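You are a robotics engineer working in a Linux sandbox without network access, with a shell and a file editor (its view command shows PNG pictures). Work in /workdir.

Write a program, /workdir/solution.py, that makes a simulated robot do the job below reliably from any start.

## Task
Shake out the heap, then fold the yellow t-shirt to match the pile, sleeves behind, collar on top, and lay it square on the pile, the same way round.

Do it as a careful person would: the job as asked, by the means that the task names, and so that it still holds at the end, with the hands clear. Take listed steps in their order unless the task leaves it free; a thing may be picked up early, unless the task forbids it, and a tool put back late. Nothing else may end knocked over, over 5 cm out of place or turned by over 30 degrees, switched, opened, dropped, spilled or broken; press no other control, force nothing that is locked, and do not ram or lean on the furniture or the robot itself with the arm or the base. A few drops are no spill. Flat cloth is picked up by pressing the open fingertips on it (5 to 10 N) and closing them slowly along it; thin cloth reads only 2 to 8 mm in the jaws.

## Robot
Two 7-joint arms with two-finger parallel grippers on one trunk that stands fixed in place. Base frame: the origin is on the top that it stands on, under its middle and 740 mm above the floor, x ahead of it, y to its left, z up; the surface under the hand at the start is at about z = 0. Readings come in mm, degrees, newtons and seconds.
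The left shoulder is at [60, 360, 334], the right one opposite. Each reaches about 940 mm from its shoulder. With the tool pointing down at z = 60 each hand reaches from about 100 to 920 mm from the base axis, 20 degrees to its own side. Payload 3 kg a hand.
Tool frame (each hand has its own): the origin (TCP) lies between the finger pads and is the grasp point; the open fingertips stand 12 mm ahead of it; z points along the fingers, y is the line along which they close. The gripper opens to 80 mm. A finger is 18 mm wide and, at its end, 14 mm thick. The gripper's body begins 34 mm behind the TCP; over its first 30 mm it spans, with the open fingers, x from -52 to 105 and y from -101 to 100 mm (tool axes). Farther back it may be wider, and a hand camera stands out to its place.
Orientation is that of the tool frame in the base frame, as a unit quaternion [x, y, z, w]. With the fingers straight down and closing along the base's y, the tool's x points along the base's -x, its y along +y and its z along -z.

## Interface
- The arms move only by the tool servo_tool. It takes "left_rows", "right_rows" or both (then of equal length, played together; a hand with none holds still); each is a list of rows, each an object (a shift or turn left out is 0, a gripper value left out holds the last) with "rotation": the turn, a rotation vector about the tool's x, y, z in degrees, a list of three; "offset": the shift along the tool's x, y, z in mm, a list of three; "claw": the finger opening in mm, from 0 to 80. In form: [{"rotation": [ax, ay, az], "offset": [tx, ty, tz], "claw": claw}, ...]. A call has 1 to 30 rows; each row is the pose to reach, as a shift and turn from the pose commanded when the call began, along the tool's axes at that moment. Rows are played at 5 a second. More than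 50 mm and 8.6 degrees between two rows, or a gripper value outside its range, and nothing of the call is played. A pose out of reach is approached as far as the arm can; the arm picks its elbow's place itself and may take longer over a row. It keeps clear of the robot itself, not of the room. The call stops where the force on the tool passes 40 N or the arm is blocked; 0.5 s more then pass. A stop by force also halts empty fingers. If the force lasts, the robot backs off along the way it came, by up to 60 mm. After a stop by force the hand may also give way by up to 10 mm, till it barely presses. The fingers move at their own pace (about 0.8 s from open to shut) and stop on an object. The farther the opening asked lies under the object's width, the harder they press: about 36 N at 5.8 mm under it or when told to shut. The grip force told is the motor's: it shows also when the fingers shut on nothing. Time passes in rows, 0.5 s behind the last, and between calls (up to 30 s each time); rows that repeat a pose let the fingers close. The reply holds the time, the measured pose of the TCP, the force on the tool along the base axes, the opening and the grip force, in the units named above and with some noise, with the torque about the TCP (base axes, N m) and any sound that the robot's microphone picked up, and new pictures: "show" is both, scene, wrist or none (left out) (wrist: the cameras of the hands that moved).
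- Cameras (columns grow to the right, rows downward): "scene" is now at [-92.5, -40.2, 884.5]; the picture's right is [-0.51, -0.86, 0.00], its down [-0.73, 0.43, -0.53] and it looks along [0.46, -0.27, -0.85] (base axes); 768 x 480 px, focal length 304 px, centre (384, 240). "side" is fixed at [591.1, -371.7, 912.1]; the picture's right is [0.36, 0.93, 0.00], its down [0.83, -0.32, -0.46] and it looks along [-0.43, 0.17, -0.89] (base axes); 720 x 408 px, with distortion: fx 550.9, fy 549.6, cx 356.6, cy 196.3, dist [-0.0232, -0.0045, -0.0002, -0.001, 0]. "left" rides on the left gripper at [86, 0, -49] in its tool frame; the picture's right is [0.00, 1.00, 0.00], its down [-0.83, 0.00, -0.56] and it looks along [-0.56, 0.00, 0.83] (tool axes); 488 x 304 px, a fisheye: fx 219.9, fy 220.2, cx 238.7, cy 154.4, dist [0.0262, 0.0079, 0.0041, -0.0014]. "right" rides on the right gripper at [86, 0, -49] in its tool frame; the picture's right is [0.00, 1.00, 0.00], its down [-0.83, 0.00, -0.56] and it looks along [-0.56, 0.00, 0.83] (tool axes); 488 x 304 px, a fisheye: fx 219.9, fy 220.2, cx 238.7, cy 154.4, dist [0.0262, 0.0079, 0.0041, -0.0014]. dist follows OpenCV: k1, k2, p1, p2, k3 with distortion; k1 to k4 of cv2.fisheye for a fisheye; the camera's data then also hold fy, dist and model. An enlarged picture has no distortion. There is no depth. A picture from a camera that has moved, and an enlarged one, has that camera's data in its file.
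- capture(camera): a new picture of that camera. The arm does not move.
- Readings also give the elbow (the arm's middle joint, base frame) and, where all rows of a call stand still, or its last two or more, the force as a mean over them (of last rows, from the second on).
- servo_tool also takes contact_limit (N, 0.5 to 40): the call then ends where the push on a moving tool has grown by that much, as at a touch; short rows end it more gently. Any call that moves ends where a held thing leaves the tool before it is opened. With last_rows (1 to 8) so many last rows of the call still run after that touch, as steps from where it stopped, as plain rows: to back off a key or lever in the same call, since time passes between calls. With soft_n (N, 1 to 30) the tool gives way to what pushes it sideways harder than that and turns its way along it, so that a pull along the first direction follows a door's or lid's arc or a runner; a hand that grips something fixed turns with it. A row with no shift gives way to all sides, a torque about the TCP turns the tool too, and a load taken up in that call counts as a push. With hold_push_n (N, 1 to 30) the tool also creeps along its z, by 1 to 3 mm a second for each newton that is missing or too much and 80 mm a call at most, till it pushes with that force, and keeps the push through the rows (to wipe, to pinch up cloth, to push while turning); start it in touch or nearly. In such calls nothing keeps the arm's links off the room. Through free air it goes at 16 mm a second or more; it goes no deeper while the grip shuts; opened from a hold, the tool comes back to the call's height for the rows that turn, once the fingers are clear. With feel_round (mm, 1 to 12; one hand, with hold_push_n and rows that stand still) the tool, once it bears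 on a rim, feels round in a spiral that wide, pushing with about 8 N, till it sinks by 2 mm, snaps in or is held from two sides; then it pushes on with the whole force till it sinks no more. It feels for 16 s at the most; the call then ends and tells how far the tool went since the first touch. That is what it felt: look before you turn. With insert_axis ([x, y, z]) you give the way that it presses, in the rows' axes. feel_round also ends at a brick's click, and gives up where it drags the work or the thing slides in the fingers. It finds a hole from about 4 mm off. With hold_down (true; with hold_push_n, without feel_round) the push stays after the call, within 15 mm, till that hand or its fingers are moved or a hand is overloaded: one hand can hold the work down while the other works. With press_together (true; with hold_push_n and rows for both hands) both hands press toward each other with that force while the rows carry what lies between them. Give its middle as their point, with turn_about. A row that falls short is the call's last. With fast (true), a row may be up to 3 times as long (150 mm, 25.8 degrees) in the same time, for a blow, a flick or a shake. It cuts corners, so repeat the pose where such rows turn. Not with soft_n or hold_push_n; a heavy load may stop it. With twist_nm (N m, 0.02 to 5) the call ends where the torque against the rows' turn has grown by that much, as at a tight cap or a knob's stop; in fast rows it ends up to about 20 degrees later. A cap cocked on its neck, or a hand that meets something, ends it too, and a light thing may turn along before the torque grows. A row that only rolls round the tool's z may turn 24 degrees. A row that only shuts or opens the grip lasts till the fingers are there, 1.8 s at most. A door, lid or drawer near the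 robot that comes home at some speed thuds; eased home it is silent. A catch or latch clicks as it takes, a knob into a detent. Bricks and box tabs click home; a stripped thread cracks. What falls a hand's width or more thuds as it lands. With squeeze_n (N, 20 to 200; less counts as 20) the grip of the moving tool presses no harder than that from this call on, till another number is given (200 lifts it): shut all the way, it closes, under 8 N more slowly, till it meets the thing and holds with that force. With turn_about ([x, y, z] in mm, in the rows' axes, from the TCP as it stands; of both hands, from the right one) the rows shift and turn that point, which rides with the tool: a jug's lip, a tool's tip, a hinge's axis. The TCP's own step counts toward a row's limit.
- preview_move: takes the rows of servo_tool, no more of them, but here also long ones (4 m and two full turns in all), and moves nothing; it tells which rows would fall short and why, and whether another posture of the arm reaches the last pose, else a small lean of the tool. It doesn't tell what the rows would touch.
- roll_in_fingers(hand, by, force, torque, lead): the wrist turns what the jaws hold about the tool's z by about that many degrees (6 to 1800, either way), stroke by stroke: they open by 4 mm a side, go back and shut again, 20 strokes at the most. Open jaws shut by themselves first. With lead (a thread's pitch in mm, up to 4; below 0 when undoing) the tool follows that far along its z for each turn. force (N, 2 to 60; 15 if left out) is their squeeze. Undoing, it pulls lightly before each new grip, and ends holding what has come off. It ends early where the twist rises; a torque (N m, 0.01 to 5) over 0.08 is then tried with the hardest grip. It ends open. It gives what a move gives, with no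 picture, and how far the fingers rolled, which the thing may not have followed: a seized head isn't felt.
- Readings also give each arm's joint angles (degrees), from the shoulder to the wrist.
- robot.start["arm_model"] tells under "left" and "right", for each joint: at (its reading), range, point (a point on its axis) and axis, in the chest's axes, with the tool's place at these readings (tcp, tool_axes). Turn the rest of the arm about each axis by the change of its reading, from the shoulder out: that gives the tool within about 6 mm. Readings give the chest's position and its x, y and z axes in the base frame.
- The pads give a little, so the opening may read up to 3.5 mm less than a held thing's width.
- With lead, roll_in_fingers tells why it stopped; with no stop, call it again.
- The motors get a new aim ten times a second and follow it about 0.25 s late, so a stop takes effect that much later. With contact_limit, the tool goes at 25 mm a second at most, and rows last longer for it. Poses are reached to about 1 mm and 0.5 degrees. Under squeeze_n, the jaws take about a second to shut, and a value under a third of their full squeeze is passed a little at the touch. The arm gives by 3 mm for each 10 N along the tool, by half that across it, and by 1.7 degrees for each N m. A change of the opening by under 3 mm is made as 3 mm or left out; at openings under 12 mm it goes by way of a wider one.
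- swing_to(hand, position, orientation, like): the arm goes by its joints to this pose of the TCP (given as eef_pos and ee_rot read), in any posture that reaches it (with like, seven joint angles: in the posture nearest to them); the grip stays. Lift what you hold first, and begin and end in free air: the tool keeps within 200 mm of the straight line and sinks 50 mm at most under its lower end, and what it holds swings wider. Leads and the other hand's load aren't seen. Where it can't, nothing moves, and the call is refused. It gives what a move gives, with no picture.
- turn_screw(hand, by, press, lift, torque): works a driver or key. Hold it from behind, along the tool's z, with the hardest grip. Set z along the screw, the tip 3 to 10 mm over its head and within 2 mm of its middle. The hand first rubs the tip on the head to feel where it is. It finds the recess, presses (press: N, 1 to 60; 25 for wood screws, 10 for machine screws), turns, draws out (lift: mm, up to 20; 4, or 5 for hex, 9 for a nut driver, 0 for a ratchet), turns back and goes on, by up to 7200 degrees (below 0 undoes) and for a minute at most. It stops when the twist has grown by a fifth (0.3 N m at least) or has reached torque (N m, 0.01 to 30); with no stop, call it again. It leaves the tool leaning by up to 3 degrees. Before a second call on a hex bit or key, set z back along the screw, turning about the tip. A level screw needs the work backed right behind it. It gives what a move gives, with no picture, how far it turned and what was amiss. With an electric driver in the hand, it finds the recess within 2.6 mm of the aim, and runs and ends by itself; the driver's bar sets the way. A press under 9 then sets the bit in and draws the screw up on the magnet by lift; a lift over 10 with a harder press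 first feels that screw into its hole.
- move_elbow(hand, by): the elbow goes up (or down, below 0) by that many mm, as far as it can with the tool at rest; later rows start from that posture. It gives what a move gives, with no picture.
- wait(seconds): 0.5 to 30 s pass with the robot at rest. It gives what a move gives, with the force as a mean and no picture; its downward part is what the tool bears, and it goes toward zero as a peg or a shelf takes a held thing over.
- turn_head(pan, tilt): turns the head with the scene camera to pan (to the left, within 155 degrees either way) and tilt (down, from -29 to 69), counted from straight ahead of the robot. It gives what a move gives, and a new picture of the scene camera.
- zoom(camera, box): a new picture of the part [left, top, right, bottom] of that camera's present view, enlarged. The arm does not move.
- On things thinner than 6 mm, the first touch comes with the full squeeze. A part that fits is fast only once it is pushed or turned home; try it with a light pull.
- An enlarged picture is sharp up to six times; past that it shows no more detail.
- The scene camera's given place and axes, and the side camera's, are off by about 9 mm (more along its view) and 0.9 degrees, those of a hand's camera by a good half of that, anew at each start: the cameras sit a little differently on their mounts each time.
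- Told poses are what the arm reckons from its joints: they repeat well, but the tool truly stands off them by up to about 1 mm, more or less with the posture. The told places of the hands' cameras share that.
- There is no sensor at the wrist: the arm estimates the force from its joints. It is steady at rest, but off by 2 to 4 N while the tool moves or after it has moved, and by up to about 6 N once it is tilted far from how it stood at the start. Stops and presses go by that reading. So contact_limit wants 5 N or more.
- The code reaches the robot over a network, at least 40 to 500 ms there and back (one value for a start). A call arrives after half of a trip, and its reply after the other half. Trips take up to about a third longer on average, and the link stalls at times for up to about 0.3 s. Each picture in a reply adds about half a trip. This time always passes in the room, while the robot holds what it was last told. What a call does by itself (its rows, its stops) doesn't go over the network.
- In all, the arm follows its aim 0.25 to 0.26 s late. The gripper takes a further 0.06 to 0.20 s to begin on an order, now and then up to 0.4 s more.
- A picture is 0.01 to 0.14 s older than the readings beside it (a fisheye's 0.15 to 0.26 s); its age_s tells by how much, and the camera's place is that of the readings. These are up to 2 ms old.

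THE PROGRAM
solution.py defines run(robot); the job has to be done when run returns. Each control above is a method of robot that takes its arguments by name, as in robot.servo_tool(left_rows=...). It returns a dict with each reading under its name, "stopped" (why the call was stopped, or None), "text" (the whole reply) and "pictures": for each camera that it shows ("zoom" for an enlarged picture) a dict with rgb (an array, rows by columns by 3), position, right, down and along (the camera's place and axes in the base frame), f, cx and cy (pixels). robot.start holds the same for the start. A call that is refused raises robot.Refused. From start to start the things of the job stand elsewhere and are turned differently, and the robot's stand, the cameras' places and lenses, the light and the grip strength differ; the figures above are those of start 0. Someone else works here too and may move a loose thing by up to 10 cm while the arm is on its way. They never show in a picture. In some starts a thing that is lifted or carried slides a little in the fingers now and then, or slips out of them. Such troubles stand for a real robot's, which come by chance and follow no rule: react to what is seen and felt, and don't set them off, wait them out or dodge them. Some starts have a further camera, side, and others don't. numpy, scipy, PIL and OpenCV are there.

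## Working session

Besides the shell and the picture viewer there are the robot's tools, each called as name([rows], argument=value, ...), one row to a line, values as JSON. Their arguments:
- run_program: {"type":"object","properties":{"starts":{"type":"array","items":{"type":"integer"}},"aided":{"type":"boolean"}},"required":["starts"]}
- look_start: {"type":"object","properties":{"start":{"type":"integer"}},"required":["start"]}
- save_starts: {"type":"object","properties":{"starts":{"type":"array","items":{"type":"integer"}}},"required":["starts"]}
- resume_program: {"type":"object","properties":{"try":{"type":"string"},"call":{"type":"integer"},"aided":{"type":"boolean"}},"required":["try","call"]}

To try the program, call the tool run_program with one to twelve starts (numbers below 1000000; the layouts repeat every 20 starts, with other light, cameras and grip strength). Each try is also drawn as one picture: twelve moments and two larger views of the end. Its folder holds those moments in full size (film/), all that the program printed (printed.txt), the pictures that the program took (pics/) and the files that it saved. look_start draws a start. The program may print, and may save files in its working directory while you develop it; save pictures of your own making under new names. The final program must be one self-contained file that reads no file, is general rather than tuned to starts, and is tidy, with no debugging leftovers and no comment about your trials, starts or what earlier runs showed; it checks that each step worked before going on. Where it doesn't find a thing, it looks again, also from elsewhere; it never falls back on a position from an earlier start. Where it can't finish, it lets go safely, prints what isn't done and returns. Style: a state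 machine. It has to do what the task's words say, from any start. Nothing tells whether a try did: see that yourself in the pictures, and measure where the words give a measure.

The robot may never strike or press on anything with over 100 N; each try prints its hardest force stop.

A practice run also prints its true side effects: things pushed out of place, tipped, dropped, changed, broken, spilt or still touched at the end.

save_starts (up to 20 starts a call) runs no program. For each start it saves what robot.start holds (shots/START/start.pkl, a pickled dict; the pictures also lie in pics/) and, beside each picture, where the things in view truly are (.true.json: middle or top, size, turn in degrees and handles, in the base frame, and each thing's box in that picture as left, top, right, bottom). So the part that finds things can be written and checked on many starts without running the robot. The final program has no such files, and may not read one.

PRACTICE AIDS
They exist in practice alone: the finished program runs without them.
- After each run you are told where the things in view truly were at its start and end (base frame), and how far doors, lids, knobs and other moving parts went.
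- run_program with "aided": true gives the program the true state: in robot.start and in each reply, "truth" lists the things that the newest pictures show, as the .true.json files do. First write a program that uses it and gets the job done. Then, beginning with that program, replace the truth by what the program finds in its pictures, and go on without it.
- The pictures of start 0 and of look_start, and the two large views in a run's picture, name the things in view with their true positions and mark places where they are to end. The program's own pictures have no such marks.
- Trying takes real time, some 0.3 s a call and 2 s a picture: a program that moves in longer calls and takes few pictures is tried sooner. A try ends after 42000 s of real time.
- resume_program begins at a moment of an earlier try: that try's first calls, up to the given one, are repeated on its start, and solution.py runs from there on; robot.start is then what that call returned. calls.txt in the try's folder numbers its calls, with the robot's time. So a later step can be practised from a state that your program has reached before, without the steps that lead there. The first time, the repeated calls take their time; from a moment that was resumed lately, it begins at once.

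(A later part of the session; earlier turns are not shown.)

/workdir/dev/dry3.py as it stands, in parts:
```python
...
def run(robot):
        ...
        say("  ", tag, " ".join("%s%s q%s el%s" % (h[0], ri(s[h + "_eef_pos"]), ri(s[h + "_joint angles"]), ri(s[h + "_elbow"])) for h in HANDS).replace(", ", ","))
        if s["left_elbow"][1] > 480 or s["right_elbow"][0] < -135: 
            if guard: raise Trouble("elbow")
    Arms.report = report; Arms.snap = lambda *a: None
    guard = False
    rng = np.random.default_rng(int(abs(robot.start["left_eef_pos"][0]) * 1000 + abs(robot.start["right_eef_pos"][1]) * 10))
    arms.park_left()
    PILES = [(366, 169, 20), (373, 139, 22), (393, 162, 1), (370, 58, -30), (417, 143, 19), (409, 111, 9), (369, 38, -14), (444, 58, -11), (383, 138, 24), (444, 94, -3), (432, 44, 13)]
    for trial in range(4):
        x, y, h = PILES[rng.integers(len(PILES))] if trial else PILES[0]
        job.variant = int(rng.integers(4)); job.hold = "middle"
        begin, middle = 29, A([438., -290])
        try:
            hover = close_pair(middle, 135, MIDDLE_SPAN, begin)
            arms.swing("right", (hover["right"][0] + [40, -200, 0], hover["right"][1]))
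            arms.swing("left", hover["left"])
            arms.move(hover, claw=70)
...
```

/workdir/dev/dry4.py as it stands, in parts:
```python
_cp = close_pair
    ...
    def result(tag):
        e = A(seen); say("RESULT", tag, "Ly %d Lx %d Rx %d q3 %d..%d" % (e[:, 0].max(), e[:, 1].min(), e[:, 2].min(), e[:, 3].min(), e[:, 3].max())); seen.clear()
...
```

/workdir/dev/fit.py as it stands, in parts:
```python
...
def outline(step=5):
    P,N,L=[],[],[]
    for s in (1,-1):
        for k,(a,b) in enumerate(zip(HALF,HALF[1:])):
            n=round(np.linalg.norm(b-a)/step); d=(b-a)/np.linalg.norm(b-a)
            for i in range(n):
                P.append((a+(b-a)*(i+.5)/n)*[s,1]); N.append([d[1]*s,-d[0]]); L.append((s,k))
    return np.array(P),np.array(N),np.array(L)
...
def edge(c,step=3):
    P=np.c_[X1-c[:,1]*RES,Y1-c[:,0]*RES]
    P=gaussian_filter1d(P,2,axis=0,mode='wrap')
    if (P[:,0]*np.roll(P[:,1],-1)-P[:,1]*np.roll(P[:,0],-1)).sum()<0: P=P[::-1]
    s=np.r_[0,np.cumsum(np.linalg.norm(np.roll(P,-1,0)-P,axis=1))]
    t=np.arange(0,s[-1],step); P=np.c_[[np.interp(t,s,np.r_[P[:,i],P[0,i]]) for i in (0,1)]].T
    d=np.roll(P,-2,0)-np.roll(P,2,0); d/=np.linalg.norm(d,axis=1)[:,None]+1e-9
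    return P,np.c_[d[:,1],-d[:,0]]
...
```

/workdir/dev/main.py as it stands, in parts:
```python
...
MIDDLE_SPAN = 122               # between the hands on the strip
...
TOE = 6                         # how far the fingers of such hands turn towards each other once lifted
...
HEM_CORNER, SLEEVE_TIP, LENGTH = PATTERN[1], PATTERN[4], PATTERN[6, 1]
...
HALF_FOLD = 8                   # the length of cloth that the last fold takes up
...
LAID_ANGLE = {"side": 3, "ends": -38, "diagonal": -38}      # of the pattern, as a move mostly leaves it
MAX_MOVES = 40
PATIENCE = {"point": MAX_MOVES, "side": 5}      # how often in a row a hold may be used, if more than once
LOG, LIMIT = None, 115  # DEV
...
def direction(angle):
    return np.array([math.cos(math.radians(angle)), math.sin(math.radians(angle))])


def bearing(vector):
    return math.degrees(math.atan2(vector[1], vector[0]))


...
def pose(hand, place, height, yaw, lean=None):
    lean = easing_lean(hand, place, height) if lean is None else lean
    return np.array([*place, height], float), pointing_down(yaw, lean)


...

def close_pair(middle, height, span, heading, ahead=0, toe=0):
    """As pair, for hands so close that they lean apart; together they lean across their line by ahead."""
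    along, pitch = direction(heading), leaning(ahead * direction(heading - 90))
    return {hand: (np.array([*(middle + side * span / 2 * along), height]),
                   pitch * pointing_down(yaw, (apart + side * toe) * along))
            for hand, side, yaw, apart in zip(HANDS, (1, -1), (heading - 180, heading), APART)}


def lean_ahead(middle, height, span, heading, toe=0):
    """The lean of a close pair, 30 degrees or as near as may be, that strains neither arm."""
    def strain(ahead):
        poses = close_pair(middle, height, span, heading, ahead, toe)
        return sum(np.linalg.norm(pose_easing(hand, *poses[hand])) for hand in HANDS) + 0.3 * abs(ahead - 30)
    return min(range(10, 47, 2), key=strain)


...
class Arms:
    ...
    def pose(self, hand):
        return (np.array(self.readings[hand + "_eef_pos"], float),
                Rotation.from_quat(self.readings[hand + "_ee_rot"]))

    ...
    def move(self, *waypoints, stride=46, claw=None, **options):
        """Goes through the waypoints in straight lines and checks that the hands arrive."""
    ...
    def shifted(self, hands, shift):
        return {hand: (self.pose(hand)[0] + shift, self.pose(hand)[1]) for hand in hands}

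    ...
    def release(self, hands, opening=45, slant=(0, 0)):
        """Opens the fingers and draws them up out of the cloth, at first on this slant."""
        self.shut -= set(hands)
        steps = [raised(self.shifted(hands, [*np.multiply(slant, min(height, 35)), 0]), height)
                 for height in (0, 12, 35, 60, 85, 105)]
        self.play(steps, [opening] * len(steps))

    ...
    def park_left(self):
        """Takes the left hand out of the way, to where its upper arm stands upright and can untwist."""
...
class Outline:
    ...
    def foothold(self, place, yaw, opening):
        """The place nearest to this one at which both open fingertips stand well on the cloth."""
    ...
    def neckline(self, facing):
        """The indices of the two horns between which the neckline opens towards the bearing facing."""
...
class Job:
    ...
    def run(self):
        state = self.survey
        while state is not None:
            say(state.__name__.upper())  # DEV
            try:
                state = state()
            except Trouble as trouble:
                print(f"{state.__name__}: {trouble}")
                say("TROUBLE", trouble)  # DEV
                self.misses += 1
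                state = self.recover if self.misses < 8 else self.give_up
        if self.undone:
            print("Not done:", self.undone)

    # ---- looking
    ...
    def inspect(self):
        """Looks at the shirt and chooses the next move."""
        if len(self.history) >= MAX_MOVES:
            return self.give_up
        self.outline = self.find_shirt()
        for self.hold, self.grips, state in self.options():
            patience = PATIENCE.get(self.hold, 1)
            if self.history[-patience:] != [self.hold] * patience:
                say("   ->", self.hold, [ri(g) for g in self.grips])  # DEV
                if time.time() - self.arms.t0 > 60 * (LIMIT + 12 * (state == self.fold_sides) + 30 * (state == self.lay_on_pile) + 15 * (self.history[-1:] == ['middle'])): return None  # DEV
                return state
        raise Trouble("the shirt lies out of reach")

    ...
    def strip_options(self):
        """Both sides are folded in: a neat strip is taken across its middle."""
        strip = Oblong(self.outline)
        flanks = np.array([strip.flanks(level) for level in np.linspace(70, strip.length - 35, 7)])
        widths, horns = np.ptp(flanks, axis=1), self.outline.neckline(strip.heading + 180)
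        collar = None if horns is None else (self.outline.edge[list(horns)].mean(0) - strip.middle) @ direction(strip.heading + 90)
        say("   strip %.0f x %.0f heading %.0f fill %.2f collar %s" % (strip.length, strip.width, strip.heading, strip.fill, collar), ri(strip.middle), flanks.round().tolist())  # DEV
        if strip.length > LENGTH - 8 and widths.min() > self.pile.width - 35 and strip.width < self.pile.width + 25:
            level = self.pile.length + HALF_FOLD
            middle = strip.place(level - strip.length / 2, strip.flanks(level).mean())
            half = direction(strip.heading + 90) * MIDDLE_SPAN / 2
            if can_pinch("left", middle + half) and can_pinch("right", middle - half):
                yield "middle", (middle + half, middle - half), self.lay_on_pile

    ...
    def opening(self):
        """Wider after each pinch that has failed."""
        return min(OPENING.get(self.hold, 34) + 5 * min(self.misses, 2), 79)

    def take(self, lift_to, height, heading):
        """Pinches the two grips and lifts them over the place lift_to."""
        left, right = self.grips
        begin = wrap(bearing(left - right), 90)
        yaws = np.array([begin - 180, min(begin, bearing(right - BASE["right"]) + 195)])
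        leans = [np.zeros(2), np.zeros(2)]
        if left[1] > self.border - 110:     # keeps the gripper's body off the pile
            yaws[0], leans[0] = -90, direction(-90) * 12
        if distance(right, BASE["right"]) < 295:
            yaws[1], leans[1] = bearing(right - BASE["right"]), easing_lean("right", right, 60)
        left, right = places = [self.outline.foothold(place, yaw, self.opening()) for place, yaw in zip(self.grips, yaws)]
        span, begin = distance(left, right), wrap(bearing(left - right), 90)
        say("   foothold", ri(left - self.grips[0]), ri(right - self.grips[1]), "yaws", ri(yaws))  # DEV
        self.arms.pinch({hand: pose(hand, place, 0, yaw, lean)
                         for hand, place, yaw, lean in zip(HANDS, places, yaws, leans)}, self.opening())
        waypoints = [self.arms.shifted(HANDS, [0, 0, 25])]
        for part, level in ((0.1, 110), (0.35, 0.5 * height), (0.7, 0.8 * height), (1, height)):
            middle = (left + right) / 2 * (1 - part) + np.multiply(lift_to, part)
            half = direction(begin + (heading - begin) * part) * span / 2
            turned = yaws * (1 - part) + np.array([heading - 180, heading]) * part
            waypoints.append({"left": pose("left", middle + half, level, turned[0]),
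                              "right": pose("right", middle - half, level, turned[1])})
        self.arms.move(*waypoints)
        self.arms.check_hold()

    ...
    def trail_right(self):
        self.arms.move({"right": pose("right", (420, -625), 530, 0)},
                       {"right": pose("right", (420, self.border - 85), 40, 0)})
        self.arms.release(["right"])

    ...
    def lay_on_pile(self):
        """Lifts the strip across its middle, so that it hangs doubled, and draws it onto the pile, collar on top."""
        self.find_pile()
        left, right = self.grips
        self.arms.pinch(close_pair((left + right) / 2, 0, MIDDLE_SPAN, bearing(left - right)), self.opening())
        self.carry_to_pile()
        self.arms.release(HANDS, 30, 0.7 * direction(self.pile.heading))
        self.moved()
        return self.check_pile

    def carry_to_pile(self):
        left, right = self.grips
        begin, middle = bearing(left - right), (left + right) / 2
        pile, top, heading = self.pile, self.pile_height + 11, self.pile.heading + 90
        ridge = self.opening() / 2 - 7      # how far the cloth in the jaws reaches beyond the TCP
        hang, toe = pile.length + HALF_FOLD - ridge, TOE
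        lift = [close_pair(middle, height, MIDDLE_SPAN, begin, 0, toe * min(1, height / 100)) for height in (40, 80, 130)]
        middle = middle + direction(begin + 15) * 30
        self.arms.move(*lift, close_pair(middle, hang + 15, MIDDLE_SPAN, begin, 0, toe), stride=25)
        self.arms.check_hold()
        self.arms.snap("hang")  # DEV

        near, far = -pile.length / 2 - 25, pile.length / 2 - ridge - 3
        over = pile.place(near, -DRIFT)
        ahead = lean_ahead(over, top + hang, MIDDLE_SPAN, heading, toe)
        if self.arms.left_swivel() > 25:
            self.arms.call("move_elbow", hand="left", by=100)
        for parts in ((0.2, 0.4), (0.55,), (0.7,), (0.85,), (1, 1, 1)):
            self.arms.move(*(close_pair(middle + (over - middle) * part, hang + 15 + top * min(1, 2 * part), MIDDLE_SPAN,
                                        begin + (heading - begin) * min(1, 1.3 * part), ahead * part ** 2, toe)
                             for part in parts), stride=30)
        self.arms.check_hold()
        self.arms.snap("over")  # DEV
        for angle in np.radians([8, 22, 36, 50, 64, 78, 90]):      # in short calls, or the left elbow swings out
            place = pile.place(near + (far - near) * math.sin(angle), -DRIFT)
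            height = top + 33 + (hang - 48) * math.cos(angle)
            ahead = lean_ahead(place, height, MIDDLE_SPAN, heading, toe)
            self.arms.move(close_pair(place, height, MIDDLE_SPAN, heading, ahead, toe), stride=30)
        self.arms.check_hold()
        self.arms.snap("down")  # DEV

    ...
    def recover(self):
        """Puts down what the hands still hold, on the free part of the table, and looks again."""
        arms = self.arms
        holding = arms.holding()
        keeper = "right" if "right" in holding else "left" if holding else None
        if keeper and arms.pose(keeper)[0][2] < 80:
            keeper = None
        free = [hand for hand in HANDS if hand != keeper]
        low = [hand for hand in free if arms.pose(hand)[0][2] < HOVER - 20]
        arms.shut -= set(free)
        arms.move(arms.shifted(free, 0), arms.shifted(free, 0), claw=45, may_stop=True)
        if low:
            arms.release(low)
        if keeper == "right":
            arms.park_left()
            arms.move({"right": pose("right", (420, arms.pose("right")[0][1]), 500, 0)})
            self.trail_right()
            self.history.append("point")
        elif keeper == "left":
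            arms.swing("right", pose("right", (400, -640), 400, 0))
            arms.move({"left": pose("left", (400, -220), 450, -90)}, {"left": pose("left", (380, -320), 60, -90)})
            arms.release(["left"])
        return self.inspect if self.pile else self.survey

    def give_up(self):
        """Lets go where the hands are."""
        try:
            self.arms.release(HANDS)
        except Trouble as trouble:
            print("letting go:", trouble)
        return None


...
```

```bash
cd /workdir; cat dev/dry4.py; tail -22 runs/023_start76/log.txt | cut -c1-260; cat dev/build.py
```

```text
_cp = close_pair
def close_pair(middle, height, *a):
    return _cp(middle, max(height, 135) if middle[1] < -150 else height, *a)

def run(robot):
    global LOG; LOG = open("log.txt", "w")
    job = Job(robot); arms = job.arms; A = np.array
    seen = []; fake = {"hold": set(), "stop": 99}
    def report(self, tag):
        s = self.readings
        seen.append((s["left_elbow"][1], s["left_elbow"][0], s["right_elbow"][0], s["left_joint angles"][2]))
        say("  ", tag, " ".join("%s%s q%s el%s" % (h[0], ri(s[h + "_eef_pos"]), ri(s[h + "_joint angles"]), ri(s[h + "_elbow"])) for h in HANDS).replace(", ", ","), (s.get("stopped") or "")[:90])
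        fake["stop"] -= 1
        if fake["stop"] == 0: raise Trouble("fake slip")
    Arms.report = report; Arms.snap = lambda *a: None
    Arms.holding = lambda self: fake["hold"] & self.shut
    def result(tag):
        e = A(seen); say("RESULT", tag, "Ly %d Lx %d Rx %d q3 %d..%d" % (e[:, 0].max(), e[:, 1].min(), e[:, 2].min(), e[:, 3].min(), e[:, 3].max())); seen.clear()
    rng = np.random.default_rng(int(abs(robot.start["left_eef_pos"][0]) * 1000 + abs(robot.start["right_eef_pos"][1]) * 10))
    arms.park_left()
    PILES = [(366, 169, 20), (373, 139, 22), (393, 162, 1), (370, 58, -30), (417, 143, 19), (409, 111, 9), (369, 38, -14), (444, 58, -11), (383, 138, 24), (444, 94, -3), (432, 44, 13)]
    job.border = -100
    for trial in range(5):
        x, y, h = PILES[rng.integers(len(PILES))] if trial else PILES[rng.integers(3)]
        job.hold = "middle"; begin, middle = 29, A([438., -290])
        try:
            arms.swing("right", pose("right", (420, -450), 400, 0))
            if not trial: result("start")
            hover = close_pair(middle, 135, MIDDLE_SPAN, begin)
            arms.swing("right", (hover["right"][0] + [40, -200, 0], hover["right"][1]))
            arms.swing("left", hover["left"])
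            arms.move(hover, claw=70)
            arms.move(close_pair(middle, 135, MIDDLE_SPAN, begin), claw=8)
            job.pile = Oblong.__new__(Oblong); job.pile.middle = A([x, y], float); job.pile.heading = h; job.pile.length = 222; job.pile_height = 42
            job.grips = middle + direction(begin) * 50, middle - direction(begin) * 50
            arms.shut = set(HANDS); fake["hold"] = set(HANDS); fake["stop"] = 99 if trial < 3 else int(rng.integers(2, 13))
            tag = "%s stop %d" % ((x, y, h), fake["stop"])
            try:
                job.carry_to_pile()
                arms.release(HANDS, 30, 0.7 * direction(h))
            except Trouble as t:
                fake["stop"] = 99; fake["hold"] = {HANDS[trial % 2]}; tag += " %s keeper %s" % (t, fake["hold"])
                result(tag); say("RECOVER")
                job.recover()
            fake["stop"] = 99
            result(tag)
            arms.park_left()
            result("park")
        except Trouble as t:
            say("RESULT TROUBLE", str(t)[:150]); return
   servo_tool l[292,62,268] q[42,-26,0,157,38,52,-56] el[15,402,655] r[318,-56,268] q[29,-12,13,141,22,69,-72] el[61,-339,660] 
   servo_tool l[252,118,269] q[39,-38,-6,167,40,61,-53] el[-35,446,634] r[294,3,268] q[32,0,16,128,22,80,-70] el[113,-300,651] 
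   servo_tool l[219,176,268] q[32,-43,-15,171,35,76,-56] el[-63,463,619] r[261,62,268] q[34,11,18,117,27,89,-62] el[159,-261,629] 
   servo_tool l[247,187,236] q[32,-32,-19,168,35,72,-64] el[-13,438,643] r[288,72,235] q[34,18,18,112,25,87,-63] el[189,-243,610] 
   servo_tool l[294,204,228] q[31,-25,-21,163,32,69,-68] el[19,419,653] r[336,89,228] q[34,23,17,105,21,86,-64] el[210,-231,594] 
   servo_tool l[337,218,209] q[31,-22,-20,162,30,58,-72] el[33,409,656] r[378,104,209] q[35,24,16,105,16,75,-65] el[212,-227,591] 
   servo_tool l[374,233,184] q[31,-12,-23,157,32,56,-78] el[83,384,659] r[415,117,183] q[35,32,14,96,14,76,-65] el[240,-209,561] 
   servo_tool l[399,242,152] q[32,-2,-25,152,37,55,-86] el[131,357,653] r[441,128,153] q[35,39,14,89,12,76,-66] el[262,-195,530] 
RESULT (366, 169, 20) stop 11 fake slip keeper {'right'} Ly 463 Lx -63 Rx -47 q3 -24..41
RECOVER
   servo_tool l[399,242,152] q[32,-2,-24,152,37,55,-86] el[130,357,653] r[441,128,152] q[35,39,14,89,12,76,-66] el[262,-195,531] 
   swing_to l[590,300,300] q[29,0,-23,124,0,57,-84] el[141,351,650] r[441,128,152] q[35,39,14,89,12,76,-66] el[262,-195,531] 
   servo_tool l[590,300,300] q[29,0,-23,124,0,57,-83] el[140,352,651] r[424,127,419] q[44,8,7,96,8,76,25] el[144,-265,635] 
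   TEXT time_s: 135.2
left_eef_pos: [590.1, 299.5, 300.0]
left_ee_rot: [0.706, 0.708, -0.002, -0.001]
left_f degrees)
right joints allow a turn about the tool's z of: [0.0, -80.0]
chest position: [-0.1, -0.1, 334.2]
chest axes: [[1.0, 0.0, 0.0], [0.0, 1.0, 0.0], [0.0, 0.0, 1.0]]
head pan, tilt: [-51.3, 53.9]
RESULT TROUBLE a hand fell short of its goal
import sys
s=open('/workdir/dev/main.py').read()
if sys.argv[1:]==['final']:
    s=''.join(l for l in s.splitlines(True) if not l.rstrip().endswith('# DEV'))
    import re
    s=re.sub(r'\n{3,}(    def )',r'\n\n\1',s); s=re.sub(r'\n{4,}',r'\n\n\n',s)
open('/workdir/solution.py','w').write(s)
```

```bash
cd /workdir; ls runs/021_start53 | head -80 | tr '\n' ' '; echo; ls runs/021_start53/pics | tr '\n' ' '; echo; head -c 2500 runs/021_start53/calls.txt; echo; cat runs/021_start53/pics/$(ls runs/021_start53/pics | grep zoom.json | tail -1); nproc; df -h . | tail -1
```

```text
calls.txt film film.png fit_01.json fit_02.json fit_03.json fit_04.json fit_05.json fit_06.json fit_07.json log.txt pics printed.txt snap_351.1_hang.jpg snap_359.7_over.jpg snap_368.2_down.jpg solution.py top_01.json top_01.png top_02.json top_02.png top_03.json top_03.png top_04.json top_04.png top_05.json top_05.png top_06.json top_06.png top_07.json top_07.png top_08.json top_08.png top_09.json top_09.png top_10.json top_10.png top_11.json top_11.png top_12.json top_12.png top_13.json top_13.png top_14.json top_14.png top_15.json top_15.png top_16.json top_16.png top_17.json top_17.png top_18.json top_18.png top_19.json top_19.png top_20.json top_20.png top_21.json top_21.png top_22.json top_22.png top_23.json top_23.png top_24.json top_24.png 
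000_left.json 000_left.png 000_right.json 000_right.png 000_scene.json 000_scene.png 000_side.json 000_side.png 005_zoom.json 005_zoom.png 009_zoom.json 009_zoom.png 013_zoom.json 013_zoom.png 016_zoom.json 016_zoom.png 020_zoom.json 020_zoom.png 024_zoom.json 024_zoom.png 027_zoom.json 027_zoom.png 031_zoom.json 031_zoom.png 035_zoom.json 035_zoom.png 049_zoom.json 049_zoom.png 063_zoom.json 063_zoom.png 082_zoom.json 082_zoom.png 094_zoom.json 094_zoom.png 112_zoom.json 112_zoom.png 128_zoom.json 128_zoom.png 145_zoom.json 145_zoom.png 162_zoom.json 162_zoom.png 165_zoom.json 165_zoom.png 169_zoom.json 169_zoom.png 172_zoom.json 172_zoom.png 179_right.json 179_right.png 185_right.json 185_right.png 194_right.json 194_right.png 199_zoom.json 199_zoom.png 202_zoom.json 202_zoom.png 206_zoom.json 206_zoom.png 209_zoom.json 209_zoom.png 218_zoom.json 218_zoom.png 221_zoom.json 221_zoom.png 229_zoom.json 229_zoom.png 233_zoom.json 233_zoom.png 241_zoom.json 241_zoom.png 244_zoom.json 244_zoom.png 253_zoom.json 253_zoom.png 256_zoom.json 256_zoom.png 265_zoom.json 265_zoom.png 268_zoom.json 268_zoom.png 277_zoom.json 277_zoom.png 280_zoom.json 280_zoom.png 
1 3.8 s swing_to
2 6.5 s swing_to
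3 7.6 s wait
4 7.8 s zoom
5 10.5 s swing_to
6 11.6 s wait
7 11.7 s zoom
8 16.2 s swing_to
9 17.4 s wait
10 17.5 s zoom
11 20.3 s swing_to
12 21.5 s wait
13 21.6 s zoom
14 24.1 s swing_to
15 25.3 s wait
16 25.4 s zoom
17 29.2 s swing_to
18 30.3 s wait
19 30.4 s zoom
20 31.8 s swing_to
21 32.9 s wait
22 33.0 s zoom
23 34.4 s swing_to
24 35.5 s wait
25 35.6 s zoom
26 39.1 s swing_to
27 40.2 s wait
28 40.4 s zoom
29 44.0 s swing_to
30 45.8 s servo_tool
31 48.7 s servo_tool
32 53.0 s servo_tool
33 57.1 s servo_tool
34 61.8 s servo_tool
35 64.1 s servo_tool
36 67.4 s swing_to
37 68.5 s wait
38 68.7 s zoom
39 72.3 s swing_to
40 73.9 s servo_tool
41 80.4 s servo_tool
42 83.6 s servo_tool
43 86.9 s servo_tool
44 91.1 s servo_tool
45 93.5 s servo_tool
46 96.8 s swing_to
47 98.0 s wait
48 98.1 s zoom
49 101.9 s swing_to
50 104.2 s swing_to
51 106.0 s servo_tool
52 112.5 s servo_tool
53 115.6 s servo_tool
54 118.3 s servo_tool
55 119.1 s servo_tool
56 123.0 s servo_tool
57 127.8 s servo_tool
58 130.7 s servo_tool
59 134.1 s swing_to
60 137.7 s swing_to
61 138.8 s wait
62 139.0 s zoom
63 142.6 s swing_to
64 144.2 s servo_tool
65 146.8 s servo_tool
66 150.3 s servo_tool
67 153.6 s servo_tool
68 157.6 s servo_tool
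69 159.9 s servo_tool
70 163.1 s swing_to
71 164.3 s wait
72 164.4 s zoom
73 168.2 s swing_to
74 171.1 s swing_to
75 172.7 s servo_tool
76 179.2 s servo_tool
77 182.8 s servo_tool
78 185.4 s servo_tool
79 186.9 s servo_tool
80 189.6 s swing_to
81 192.9 s servo_tool
82 197.1 s servo_tool
83 199.4 s servo_tool
84 202.7 s swing_to
85 203.8 s wait
86 203.9 s zoom
87 207.8 s swing_to
88 210.6 s swing_to
89 213.0 s servo_tool
90 219.4 s servo_tool
91 222.4 s servo_tool
92 225.1 s servo_tool
93 225.9 s servo_tool
94 229.4 s servo_tool
95 234.3 s servo_tool
96 236.5 s servo_tool
97 239.3 s swing_to
98 243.5 s swing_to
99 244.6 s wait
100 244.7 s zoom
101 249.1 s swing_to
102 251.7 s swing_to
103 253.6 s servo_tool
104 256.2 s servo_tool
105 259.7 s servo_tool
106 261.4 s servo_tool
107 262.2 s servo_tool
108 266.5 s servo_tool
109 272.0 s servo_tool
110 274.6 s servo_tool
111 277.4 s swing_to
112 281.3 s swing_to
113 282.4 s wait
114 282.6 s zoom
115 286.3 s swing_to
116 288.6 s swing_to
117 290.3 s servo_tool
118 296.7 s servo_tool
119 299.4 s servo_tool
120 300.8 s servo_tool
121 301.7 s servo_tool
122 304.9 s servo_tool
123 311.5 s servo_tool
124 312.4 s servo_tool
125 314.4 s servo_tool
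126 317.1 s swing_to
127 320.8 s swing_to
128
{"position": [410.5, -19.7, 619.5], "right": [1.0, 0.0026, 0.0023], "down": [0.0025, -1.0, 0.0107], "along": [0.0024, -0.0107, -1.0], "f": 401.8, "cx": 240.4, "cy": 303.9, "age_s": 0.224}2
/dev/vda        252G  3.2G   78G   4% /
```

```bash
cd /workdir; cat dev/packets.py; cat dev/summ.sh
```

```text
"""python3 dev/packets.py out.png RUN start... : strip, hang, top view of the packet (true pile drawn), side view."""
import sys,glob,cv2,numpy as np,re,json
rows=[]; H=330
def gain(im): return np.clip(im*(235/np.percentile(im,99)),0,255).astype(np.uint8)
def fit(im): return cv2.resize(im,(int(im.shape[1]*H/im.shape[0]),H),interpolation=cv2.INTER_AREA if im.shape[0]>H else cv2.INTER_CUBIC)
for n in sys.argv[3:]:
    d=f'/workdir/runs/{sys.argv[2]}_start{n}'; L=open(d+'/log.txt').read()
    calls=open(d+'/calls.txt').read().splitlines()
    for m in re.finditer(r'look (\d+) .*\nfinal',L):
        k=int(m.group(1)); J=json.load(open(f'{d}/top_{k:02d}.json')); org=np.array(J['origin'])
        teal=[t for j in range(k,0,-1) for t in json.load(open(f'{d}/top_{j:02d}.json'))['truth'] if 'teal' in t['name']]
        teal=teal[0] if teal else eval(re.findall(r"\[(\{'name': 'folded teal.*\})\]",L)[-1])
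        c=np.array(teal['centre'][:2]); a=teal['yaw']
        top=gain(cv2.imread(f'{d}/top_{k:02d}.png')); S=2.0
        px=((org-c)/1.5)[::-1]; M=cv2.getRotationMatrix2D(tuple(px),-(a-90),1.5*S); M[:,2]+=np.array([140*S,165*S])-px
        im=cv2.warpAffine(top,M,(int(280*S),int(330*S)),flags=cv2.INTER_CUBIC)
        for g,col in((0,(0,0,255)),(25,(255,0,0)),(-25,(255,0,0))):
            cv2.rectangle(im,(int((140-94.5-g)*S),int((165-114.5-g)*S)),(int((140+94.5+g)*S),int((165+114.5+g)*S)),col,1)
        strip=gain(cv2.imread(f'{d}/top_{k-1:02d}.png'))[40:330,60:380]
        sn=[p for p in sorted(glob.glob(d+'/snap_*.jpg')) if 0<J['time']-float(p.split('snap_')[1].split('_')[0])<60]
        z=[p for p in sorted(glob.glob(d+'/pics/*zoom.json'))]
        side=[p for p in z if abs(json.load(open(p))['position'][2]-300)<12]
        side=side[min(len(side)-1,len([1 for q in re.finditer(r'look (\d+) .*\nfinal',L) if int(q.group(1))<k]))].replace('.json','.png')
        ims=[strip]+[gain(cv2.imread(p)) for p in sn[1:2]]+[im,gain(cv2.imread(side))]
        r=np.hstack([fit(i) for i in ims]); cv2.putText(r,n,(5,25),0,0.9,(255,255,255),2); rows.append(r)
w=max(r.shape[1] for r in rows)
cv2.imwrite(sys.argv[1],np.vstack([np.pad(r,((0,0),(0,w-r.shape[1]),(0,0))) for r in rows]))
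#!/bin/bash
r=$1; shift
for s in "$@"; do echo "== $s"; grep -E "^   ->|TROUBLE|^final|^flaw|   strip" runs/${r}_start$s/log.txt | cut -c1-210 | awk '/->/{printf "%s,", $2; next}{print "\n   " $0}' | grep -v '^$'; done
```

```bash
cd /workdir; cp dev/main.py dev/main_023.py; python3 - <<'EOF'
p='dev/main.py'; s=open(p).read()
def rep(a,b):
    global s
    assert s.count(a)==1,(s.count(a),a)
    s=s.replace(a,b)
rep("""MAX_MOVES = 40
""","""MAX_MOVES, MAX_MISSES = 40, 8
""")
rep("""                state = self.recover if self.misses < 8 else self.give_up
        if self.undone:
            print("Not done:", self.undone)
""","""                state = self.recover if self.misses <= MAX_MISSES else self.give_up
        print(f"Not done: {self.undone}." if self.undone else "Done.", "Holds taken:", ", ".join(self.history))
""")
rep("""            arms.park_left()
            arms.move({"right": pose("right", (420, arms.pose("right")[0][1]), 500, 0)})
            self.trail_right()
""","""            arms.park_left()
            _, y, height = arms.pose("right")[0]
            arms.move(arms.shifted(["right"], [0, 0, max(0, 350 - height)]),
                      {"right": pose("right", (420, min(y, -150)), 500, 0)})
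            self.trail_right()
""")
rep("""            arms.release(["left"])
        return self.inspect if self.pile else self.survey
""","""            arms.release(["left"])
        if self.misses >= MAX_MISSES:
            return None
        return self.inspect if self.pile else self.survey
""")
rep('''        """Lets go where the hands are."""''','''        """Lets go where the hands are, as even the way to put the cloth down has failed."""''')
rep("""        if len(self.history) >= MAX_MOVES:
            return self.give_up
""","""        if len(self.history) >= MAX_MOVES:
            return None
""")
rep("""        hang, toe = pile.length + HALF_FOLD - ridge, TOE
        lift = [close_pair(middle, height, MIDDLE_SPAN, begin, 0, toe * min(1, height / 100)) for height in (40, 80, 130)]
        middle = middle + direction(begin + 15) * 30
        self.arms.move(*lift, close_pair(middle, hang + 15, MIDDLE_SPAN, begin, 0, toe), stride=25)
""","""        hang = pile.length + HALF_FOLD - ridge
        lift = [close_pair(middle, height, begin, toe=TOE * min(1, height / 100)) for height in (40, 80, 130)]
        middle = middle + direction(begin + 15) * 30
        self.arms.move(*lift, close_pair(middle, hang + 15, begin), stride=25)
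""")
rep("""        ahead = lean_ahead(over, top + hang, MIDDLE_SPAN, heading, toe)
        if self""","""        ahead = lean_ahead(over, top + hang, heading)
        if self""")
rep("""            self.arms.move(*(close_pair(middle + (over - middle) * part, hang + 15 + top * min(1, 2 * part), MIDDLE_SPAN,
                                        begin + (heading - begin) * min(1, 1.3 * part), ahead * part ** 2, toe)
""","""            self.arms.move(*(close_pair(middle + (over - middle) * part, hang + 15 + top * min(1, 2 * part),
                                        begin + (heading - begin) * min(1, 1.3 * part), ahead * part ** 2)
""")
rep("""            ahead = lean_ahead(place, height, MIDDLE_SPAN, heading, toe)
            self.arms.move(close_pair(place, height, MIDDLE_SPAN, heading, ahead, toe), stride=30)
""","""            self.arms.move(close_pair(place, height, heading, lean_ahead(place, height, heading)), stride=30)
""")
rep("""close_pair((left + right) / 2, 0, MIDDLE_SPAN, bearing(left - right)), self.opening())""","""close_pair((left + right) / 2, 0, bearing(left - right), toe=0), self.opening())""")
rep("""def close_pair(middle, height, span, heading, ahead=0, toe=0):""","""def close_pair(middle, height, heading, ahead=0, toe=TOE):""")
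rep("""side * span / 2 * along), height]),""","""side * MIDDLE_SPAN / 2 * along), height]),""")
rep("""def lean_ahead(middle, height, span, heading, toe=0):""","""def lean_ahead(middle, height, heading):""")
rep("""        poses = close_pair(middle, height, span, heading, ahead, toe)""","""        poses = close_pair(middle, height, heading, ahead)""")
rep("""    def carry_to_pile(self):
        left""","""    def carry_to_pile(self):
        \"\"\"Brings the doubled strip to the pile's near end and lays it down on an arc towards the far end.\"\"\"
        left""")
open(p,'w').write(s)

p='dev/dry4.py'; s=open(p).read()
rep("""def close_pair(middle, height, *a):
    return _cp(middle, max(height, 135) if middle[1] < -150 else height, *a)""","""def close_pair(middle, height, *a, **k):
    return _cp(middle, max(height, 135) if middle[1] < -150 else height, *a, **k)""")
s=s.replace("close_pair(middle, 135, MIDDLE_SPAN, begin)","close_pair(middle, 135, begin, toe=0)")
rep("""    def result(tag):
""","""    def result(tag):
        if not seen: return
""")
rep("fake[\"stop\"] = 99 if trial < 3 else int(rng.integers(2, 13))","fake[\"stop\"] = int(rng.integers(2, 14))")
rep("for trial in range(5):","for trial in range(4):")
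open(p,'w').write(s)
EOF
python3 dev/build.py; cat dev/dry4.py >> solution.py; python3 -m py_compile solution.py && echo ok; python3 -m pyflakes --version; awk 'length>120 && !/# DEV$/' dev/main.py
```

```text
ok
        collar = None if horns is None else (self.outline.edge[list(horns)].mean(0) - strip.middle) @ direction(strip.heading + 90)
        left, right = places = [self.outline.foothold(place, yaw, self.opening()) for place, yaw in zip(self.grips, yaws)]
python3.13: No module named pyflakes
```

```bash
cd /workdir; python3 - <<'EOF'
p='dev/main.py'; s=open(p).read()
def rep(a,b):
    global s
    assert s.count(a)==1,(s.count(a),a)
    s=s.replace(a,b)
rep("""        widths, horns = np.ptp(flanks, axis=1), self.outline.neckline(strip.heading + 180)
        collar = None if horns is None else (self.outline.edge[list(horns)].mean(0) - strip.middle) @ direction(strip.heading + 90)
""","""        horns = self.outline.neckline(strip.heading + 180)  # DEV
        collar = None if horns is None else (self.outline.edge[list(horns)].mean(0) - strip.middle) @ direction(strip.heading + 90)  # DEV
""")
rep("""        if strip.length > LENGTH - 8 and widths.min() > self.pile.width - 35 and strip.width < self.pile.width + 25:
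""","""        narrowest = np.ptp(flanks, axis=1).min()
        if strip.length > LENGTH - 8 and narrowest > self.pile.width - 35 and strip.width < self.pile.width + 25:
""")
rep("""        left, right = places = [self.outline.foothold(place, yaw, self.opening()) for place, yaw in zip(self.grips, yaws)]
""","""        places = [self.outline.foothold(place, yaw, self.opening()) for place, yaw in zip(self.grips, yaws)]
        left, right = places
""")
open(p,'w').write(s)
EOF
python3 dev/build.py; cat dev/dry4.py >> solution.py; python3 -m py_compile solution.py && echo ok
```

```text
ok
```

run_program(starts=[72,73,74,75,76,77,78,79], aided=true)

```text
start 72: the program ran to its end; ended at 152 s after 72 calls; force stops 0; side effects: none; picture: runs/024_start72/film.png
truly, at the start (base frame, mm): yellow t-shirt middle [373.0, -325.0, 35.0], its own corners (two of the hem, then the upper outer ends) [[417.0, -332.0, 1.0], [367.0, -352.0, 2.0], [257.0, -334.0, 1.0], [413.0, -267.0, 1.0]], the middle of its top edge [343.0, -324.0, 56.0], 18% lying open; folded teal t-shirt middle [444.0, 58.0, 39.0], turned 79.0 degrees; folded red t-shirt middle [434.0, 60.0, 18.0], turned 76.0 degrees; clothes board middle [438.0, 55.0, 4.0], turned 77.0 degrees
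truly, at the end (base frame, mm): yellow t-shirt middle [374.0, -328.0, 27.0], its own corners (two of the hem, then the upper outer ends) [[417.0, -333.0, 1.0], [366.0, -352.0, 2.0], [254.0, -333.0, 1.0], [414.0, -267.0, 1.0]], the middle of its top edge [337.0, -332.0, 40.0], 19% lying open; folded teal t-shirt middle [444.0, 58.0, 39.0], turned 79.0 degrees; folded red t-shirt middle [434.0, 60.0, 18.0], turned 76.0 degrees; clothes board middle [438.0, 55.0, 4.0], turned 77.0 degrees

start 73: the program ran to its end; ended at 142 s after 66 calls; force stops 0; side effects: none; picture: runs/024_start73/film.png
truly, at the start (base frame, mm): yellow t-shirt middle [347.0, -325.0, 35.0], its own corners (two of the hem, then the upper outer ends) [[303.0, -318.0, 1.0], [353.0, -298.0, 2.0], [463.0, -316.0, 1.0], [307.0, -383.0, 1.0]], the middle of its top edge [377.0, -326.0, 56.0], 18% lying open; folded teal t-shirt middle [423.0, 80.0, 39.0], turned 79.0 degrees; folded red t-shirt middle [413.0, 82.0, 18.0], turned 77.0 degrees; clothes board middle [417.0, 76.0, 4.0], turned 78.0 degrees
truly, at the end (base frame, mm): yellow t-shirt middle [346.0, -325.0, 31.0], its own corners (two of the hem, then the upper outer ends) [[303.0, -318.0, 1.0], [353.0, -298.0, 2.0], [464.0, -318.0, 1.0], [307.0, -383.0, 1.0]], the middle of its top edge [379.0, -321.0, 34.0], 19% lying open; folded teal t-shirt middle [423.0, 80.0, 39.0], turned 79.0 degrees; folded red t-shirt middle [413.0, 82.0, 18.0], turned 77.0 degrees; clothes board middle [417.0, 76.0, 4.0], turned 78.0 degrees

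start 74: the program ran to its end; ended at 177 s after 70 calls; force stops 0; side effects: none; picture: runs/024_start74/film.png
truly, at the start (base frame, mm): yellow t-shirt middle [373.0, -325.0, 35.0], its own corners (two of the hem, then the upper outer ends) [[417.0, -332.0, 1.0], [367.0, -352.0, 2.0], [257.0, -334.0, 1.0], [413.0, -267.0, 1.0]], the middle of its top edge [343.0, -324.0, 56.0], 18% lying open; folded teal t-shirt middle [432.0, 44.0, 39.0], turned 103.0 degrees; folded red t-shirt middle [421.0, 32.0, 18.0], turned 100.0 degrees; clothes board middle [427.0, 39.0, 4.0], turned 102.0 degrees
truly, at the end (base frame, mm): yellow t-shirt middle [373.0, -328.0, 27.0], its own corners (two of the hem, then the upper outer ends) [[417.0, -333.0, 1.0], [366.0, -352.0, 2.0], [254.0, -333.0, 1.0], [413.0, -267.0, 1.0]], the middle of its top edge [337.0, -332.0, 39.0], 19% lying open; folded teal t-shirt middle [432.0, 44.0, 39.0], turned 103.0 degrees; folded red t-shirt middle [421.0, 32.0, 18.0], turned 100.0 degrees; clothes board middle [427.0, 39.0, 4.0], turned 102.0 degrees

start 75: the program ran to its end; ended at 147 s after 68 calls; force stops 0; side effects: none; picture: runs/024_start75/film.png
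truly, at the start (base frame, mm): yellow t-shirt middle [351.0, -322.0, 32.0], its own corners (two of the hem, then the upper outer ends) [[355.0, -401.0, 1.0], [347.0, -329.0, 1.0], [449.0, -273.0, 1.0], [274.0, -377.0, 1.0]], the middle of its top edge [373.0, -238.0, 5.0], 21% lying open; folded teal t-shirt middle [436.0, 98.0, 39.0], turned 96.0 degrees; folded red t-shirt middle [425.0, 89.0, 18.0], turned 94.0 degrees; clothes board middle [432.0, 93.0, 4.0], turned 95.0 degrees
truly, at the end (base frame, mm): yellow t-shirt middle [347.0, -325.0, 27.0], its own corners (two of the hem, then the upper outer ends) [[353.0, -403.0, 1.0], [348.0, -330.0, 2.0], [448.0, -275.0, 1.0], [274.0, -377.0, 1.0]], the middle of its top edge [372.0, -236.0, 5.0], 21% lying open; folded teal t-shirt middle [436.0, 98.0, 39.0], turned 96.0 degrees; folded red t-shirt middle [425.0, 89.0, 18.0], turned 94.0 degrees; clothes board middle [432.0, 93.0, 4.0], turned 95.0 degrees

start 76: the program ran to its end; ended at 129 s after 60 calls; force stops 0; side effects: none; picture: runs/024_start76/film.png
truly, at the start (base frame, mm): yellow t-shirt middle [373.0, -325.0, 35.0], its own corners (two of the hem, then the upper outer ends) [[417.0, -332.0, 1.0], [367.0, -352.0, 2.0], [257.0, -334.0, 1.0], [413.0, -267.0, 1.0]], the middle of its top edge [343.0, -324.0, 56.0], 18% lying open; folded teal t-shirt middle [366.0, 169.0, 39.0], turned 110.0 degrees; folded red t-shirt middle [357.0, 159.0, 18.0], turned 107.0 degrees; clothes board middle [363.0, 163.0, 4.0], turned 108.0 degrees
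truly, at the end (base frame, mm): yellow t-shirt middle [373.0, -328.0, 28.0], its own corners (two of the hem, then the upper outer ends) [[417.0, -333.0, 1.0], [366.0, -352.0, 2.0], [255.0, -333.0, 1.0], [413.0, -267.0, 1.0]], the middle of its top edge [336.0, -332.0, 42.0], 19% lying open; folded teal t-shirt middle [366.0, 169.0, 39.0], turned 110.0 degrees; folded red t-shirt middle [357.0, 159.0, 18.0], turned 107.0 degrees; clothes board middle [363.0, 163.0, 4.0], turned 108.0 degrees

start 77: the program ran to its end; ended at 151 s after 72 calls; force stops 0; side effects: none; picture: runs/024_start77/film.png
truly, at the start (base frame, mm): yellow t-shirt middle [351.0, -322.0, 32.0], its own corners (two of the hem, then the upper outer ends) [[355.0, -401.0, 1.0], [347.0, -329.0, 1.0], [449.0, -273.0, 1.0], [274.0, -377.0, 1.0]], the middle of its top edge [373.0, -238.0, 5.0], 21% lying open; folded teal t-shirt middle [405.0, 60.0, 39.0], turned 88.0 degrees; folded red t-shirt middle [395.0, 59.0, 18.0], turned 85.0 degrees; clothes board middle [399.0, 55.0, 4.0], turned 86.0 degrees
truly, at the end (base frame, mm): yellow t-shirt middle [348.0, -326.0, 27.0], its own corners (two of the hem, then the upper outer ends) [[353.0, -403.0, 1.0], [348.0, -330.0, 2.0], [448.0, -276.0, 1.0], [274.0, -377.0, 1.0]], the middle of its top edge [373.0, -237.0, 5.0], 21% lying open; folded teal t-shirt middle [405.0, 60.0, 39.0], turned 88.0 degrees; folded red t-shirt middle [395.0, 59.0, 18.0], turned 85.0 degrees; clothes board middle [399.0, 55.0, 4.0], turned 86.0 degrees

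start 78: the program ran to its end; ended at 172 s after 72 calls; force stops 0; side effects: none; picture: runs/024_start78/film.png
truly, at the start (base frame, mm): yellow t-shirt middle [373.0, -325.0, 35.0], its own corners (two of the hem, then the upper outer ends) [[417.0, -332.0, 1.0], [367.0, -352.0, 2.0], [257.0, -335.0, 1.0], [413.0, -267.0, 1.0]], the middle of its top edge [343.0, -325.0, 56.0], 18% lying open; folded teal t-shirt middle [416.0, 126.0, 39.0], turned 106.0 degrees; folded red t-shirt middle [406.0, 115.0, 18.0], turned 104.0 degrees; clothes board middle [412.0, 120.0, 4.0], turned 105.0 degrees
truly, at the end (base frame, mm): yellow t-shirt middle [374.0, -328.0, 28.0], its own corners (two of the hem, then the upper outer ends) [[417.0, -333.0, 1.0], [366.0, -352.0, 2.0], [254.0, -333.0, 1.0], [415.0, -267.0, 1.0]], the middle of its top edge [338.0, -333.0, 41.0], 19% lying open; folded teal t-shirt middle [416.0, 126.0, 39.0], turned 106.0 degrees; folded red t-shirt middle [406.0, 115.0, 18.0], turned 104.0 degrees; clothes board middle [412.0, 120.0, 4.0], turned 105.0 degrees

start 79: the program ran to its end; ended at 160 s after 70 calls; force stops 0; side effects: none; picture: runs/024_start79/film.png
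truly, at the start (base frame, mm): yellow t-shirt middle [373.0, -325.0, 35.0], its own corners (two of the hem, then the upper outer ends) [[417.0, -332.0, 1.0], [367.0, -352.0, 2.0], [257.0, -334.0, 1.0], [413.0, -267.0, 1.0]], the middle of its top edge [343.0, -324.0, 56.0], 18% lying open; folded teal t-shirt middle [420.0, 82.0, 39.0], turned 83.0 degrees; folded red t-shirt middle [410.0, 86.0, 18.0], turned 81.0 degrees; clothes board middle [414.0, 78.0, 4.0], turned 82.0 degrees
truly, at the end (base frame, mm): yellow t-shirt middle [373.0, -328.0, 27.0], its own corners (two of the hem, then the upper outer ends) [[417.0, -332.0, 1.0], [366.0, -352.0, 2.0], [255.0, -333.0, 1.0], [413.0, -267.0, 1.0]], the middle of its top edge [337.0, -332.0, 40.0], 19% lying open; folded teal t-shirt middle [420.0, 82.0, 39.0], turned 83.0 degrees; folded red t-shirt middle [410.0, 86.0, 18.0], turned 81.0 degrees; clothes board middle [414.0, 78.0, 4.0], turned 82.0 degrees
```

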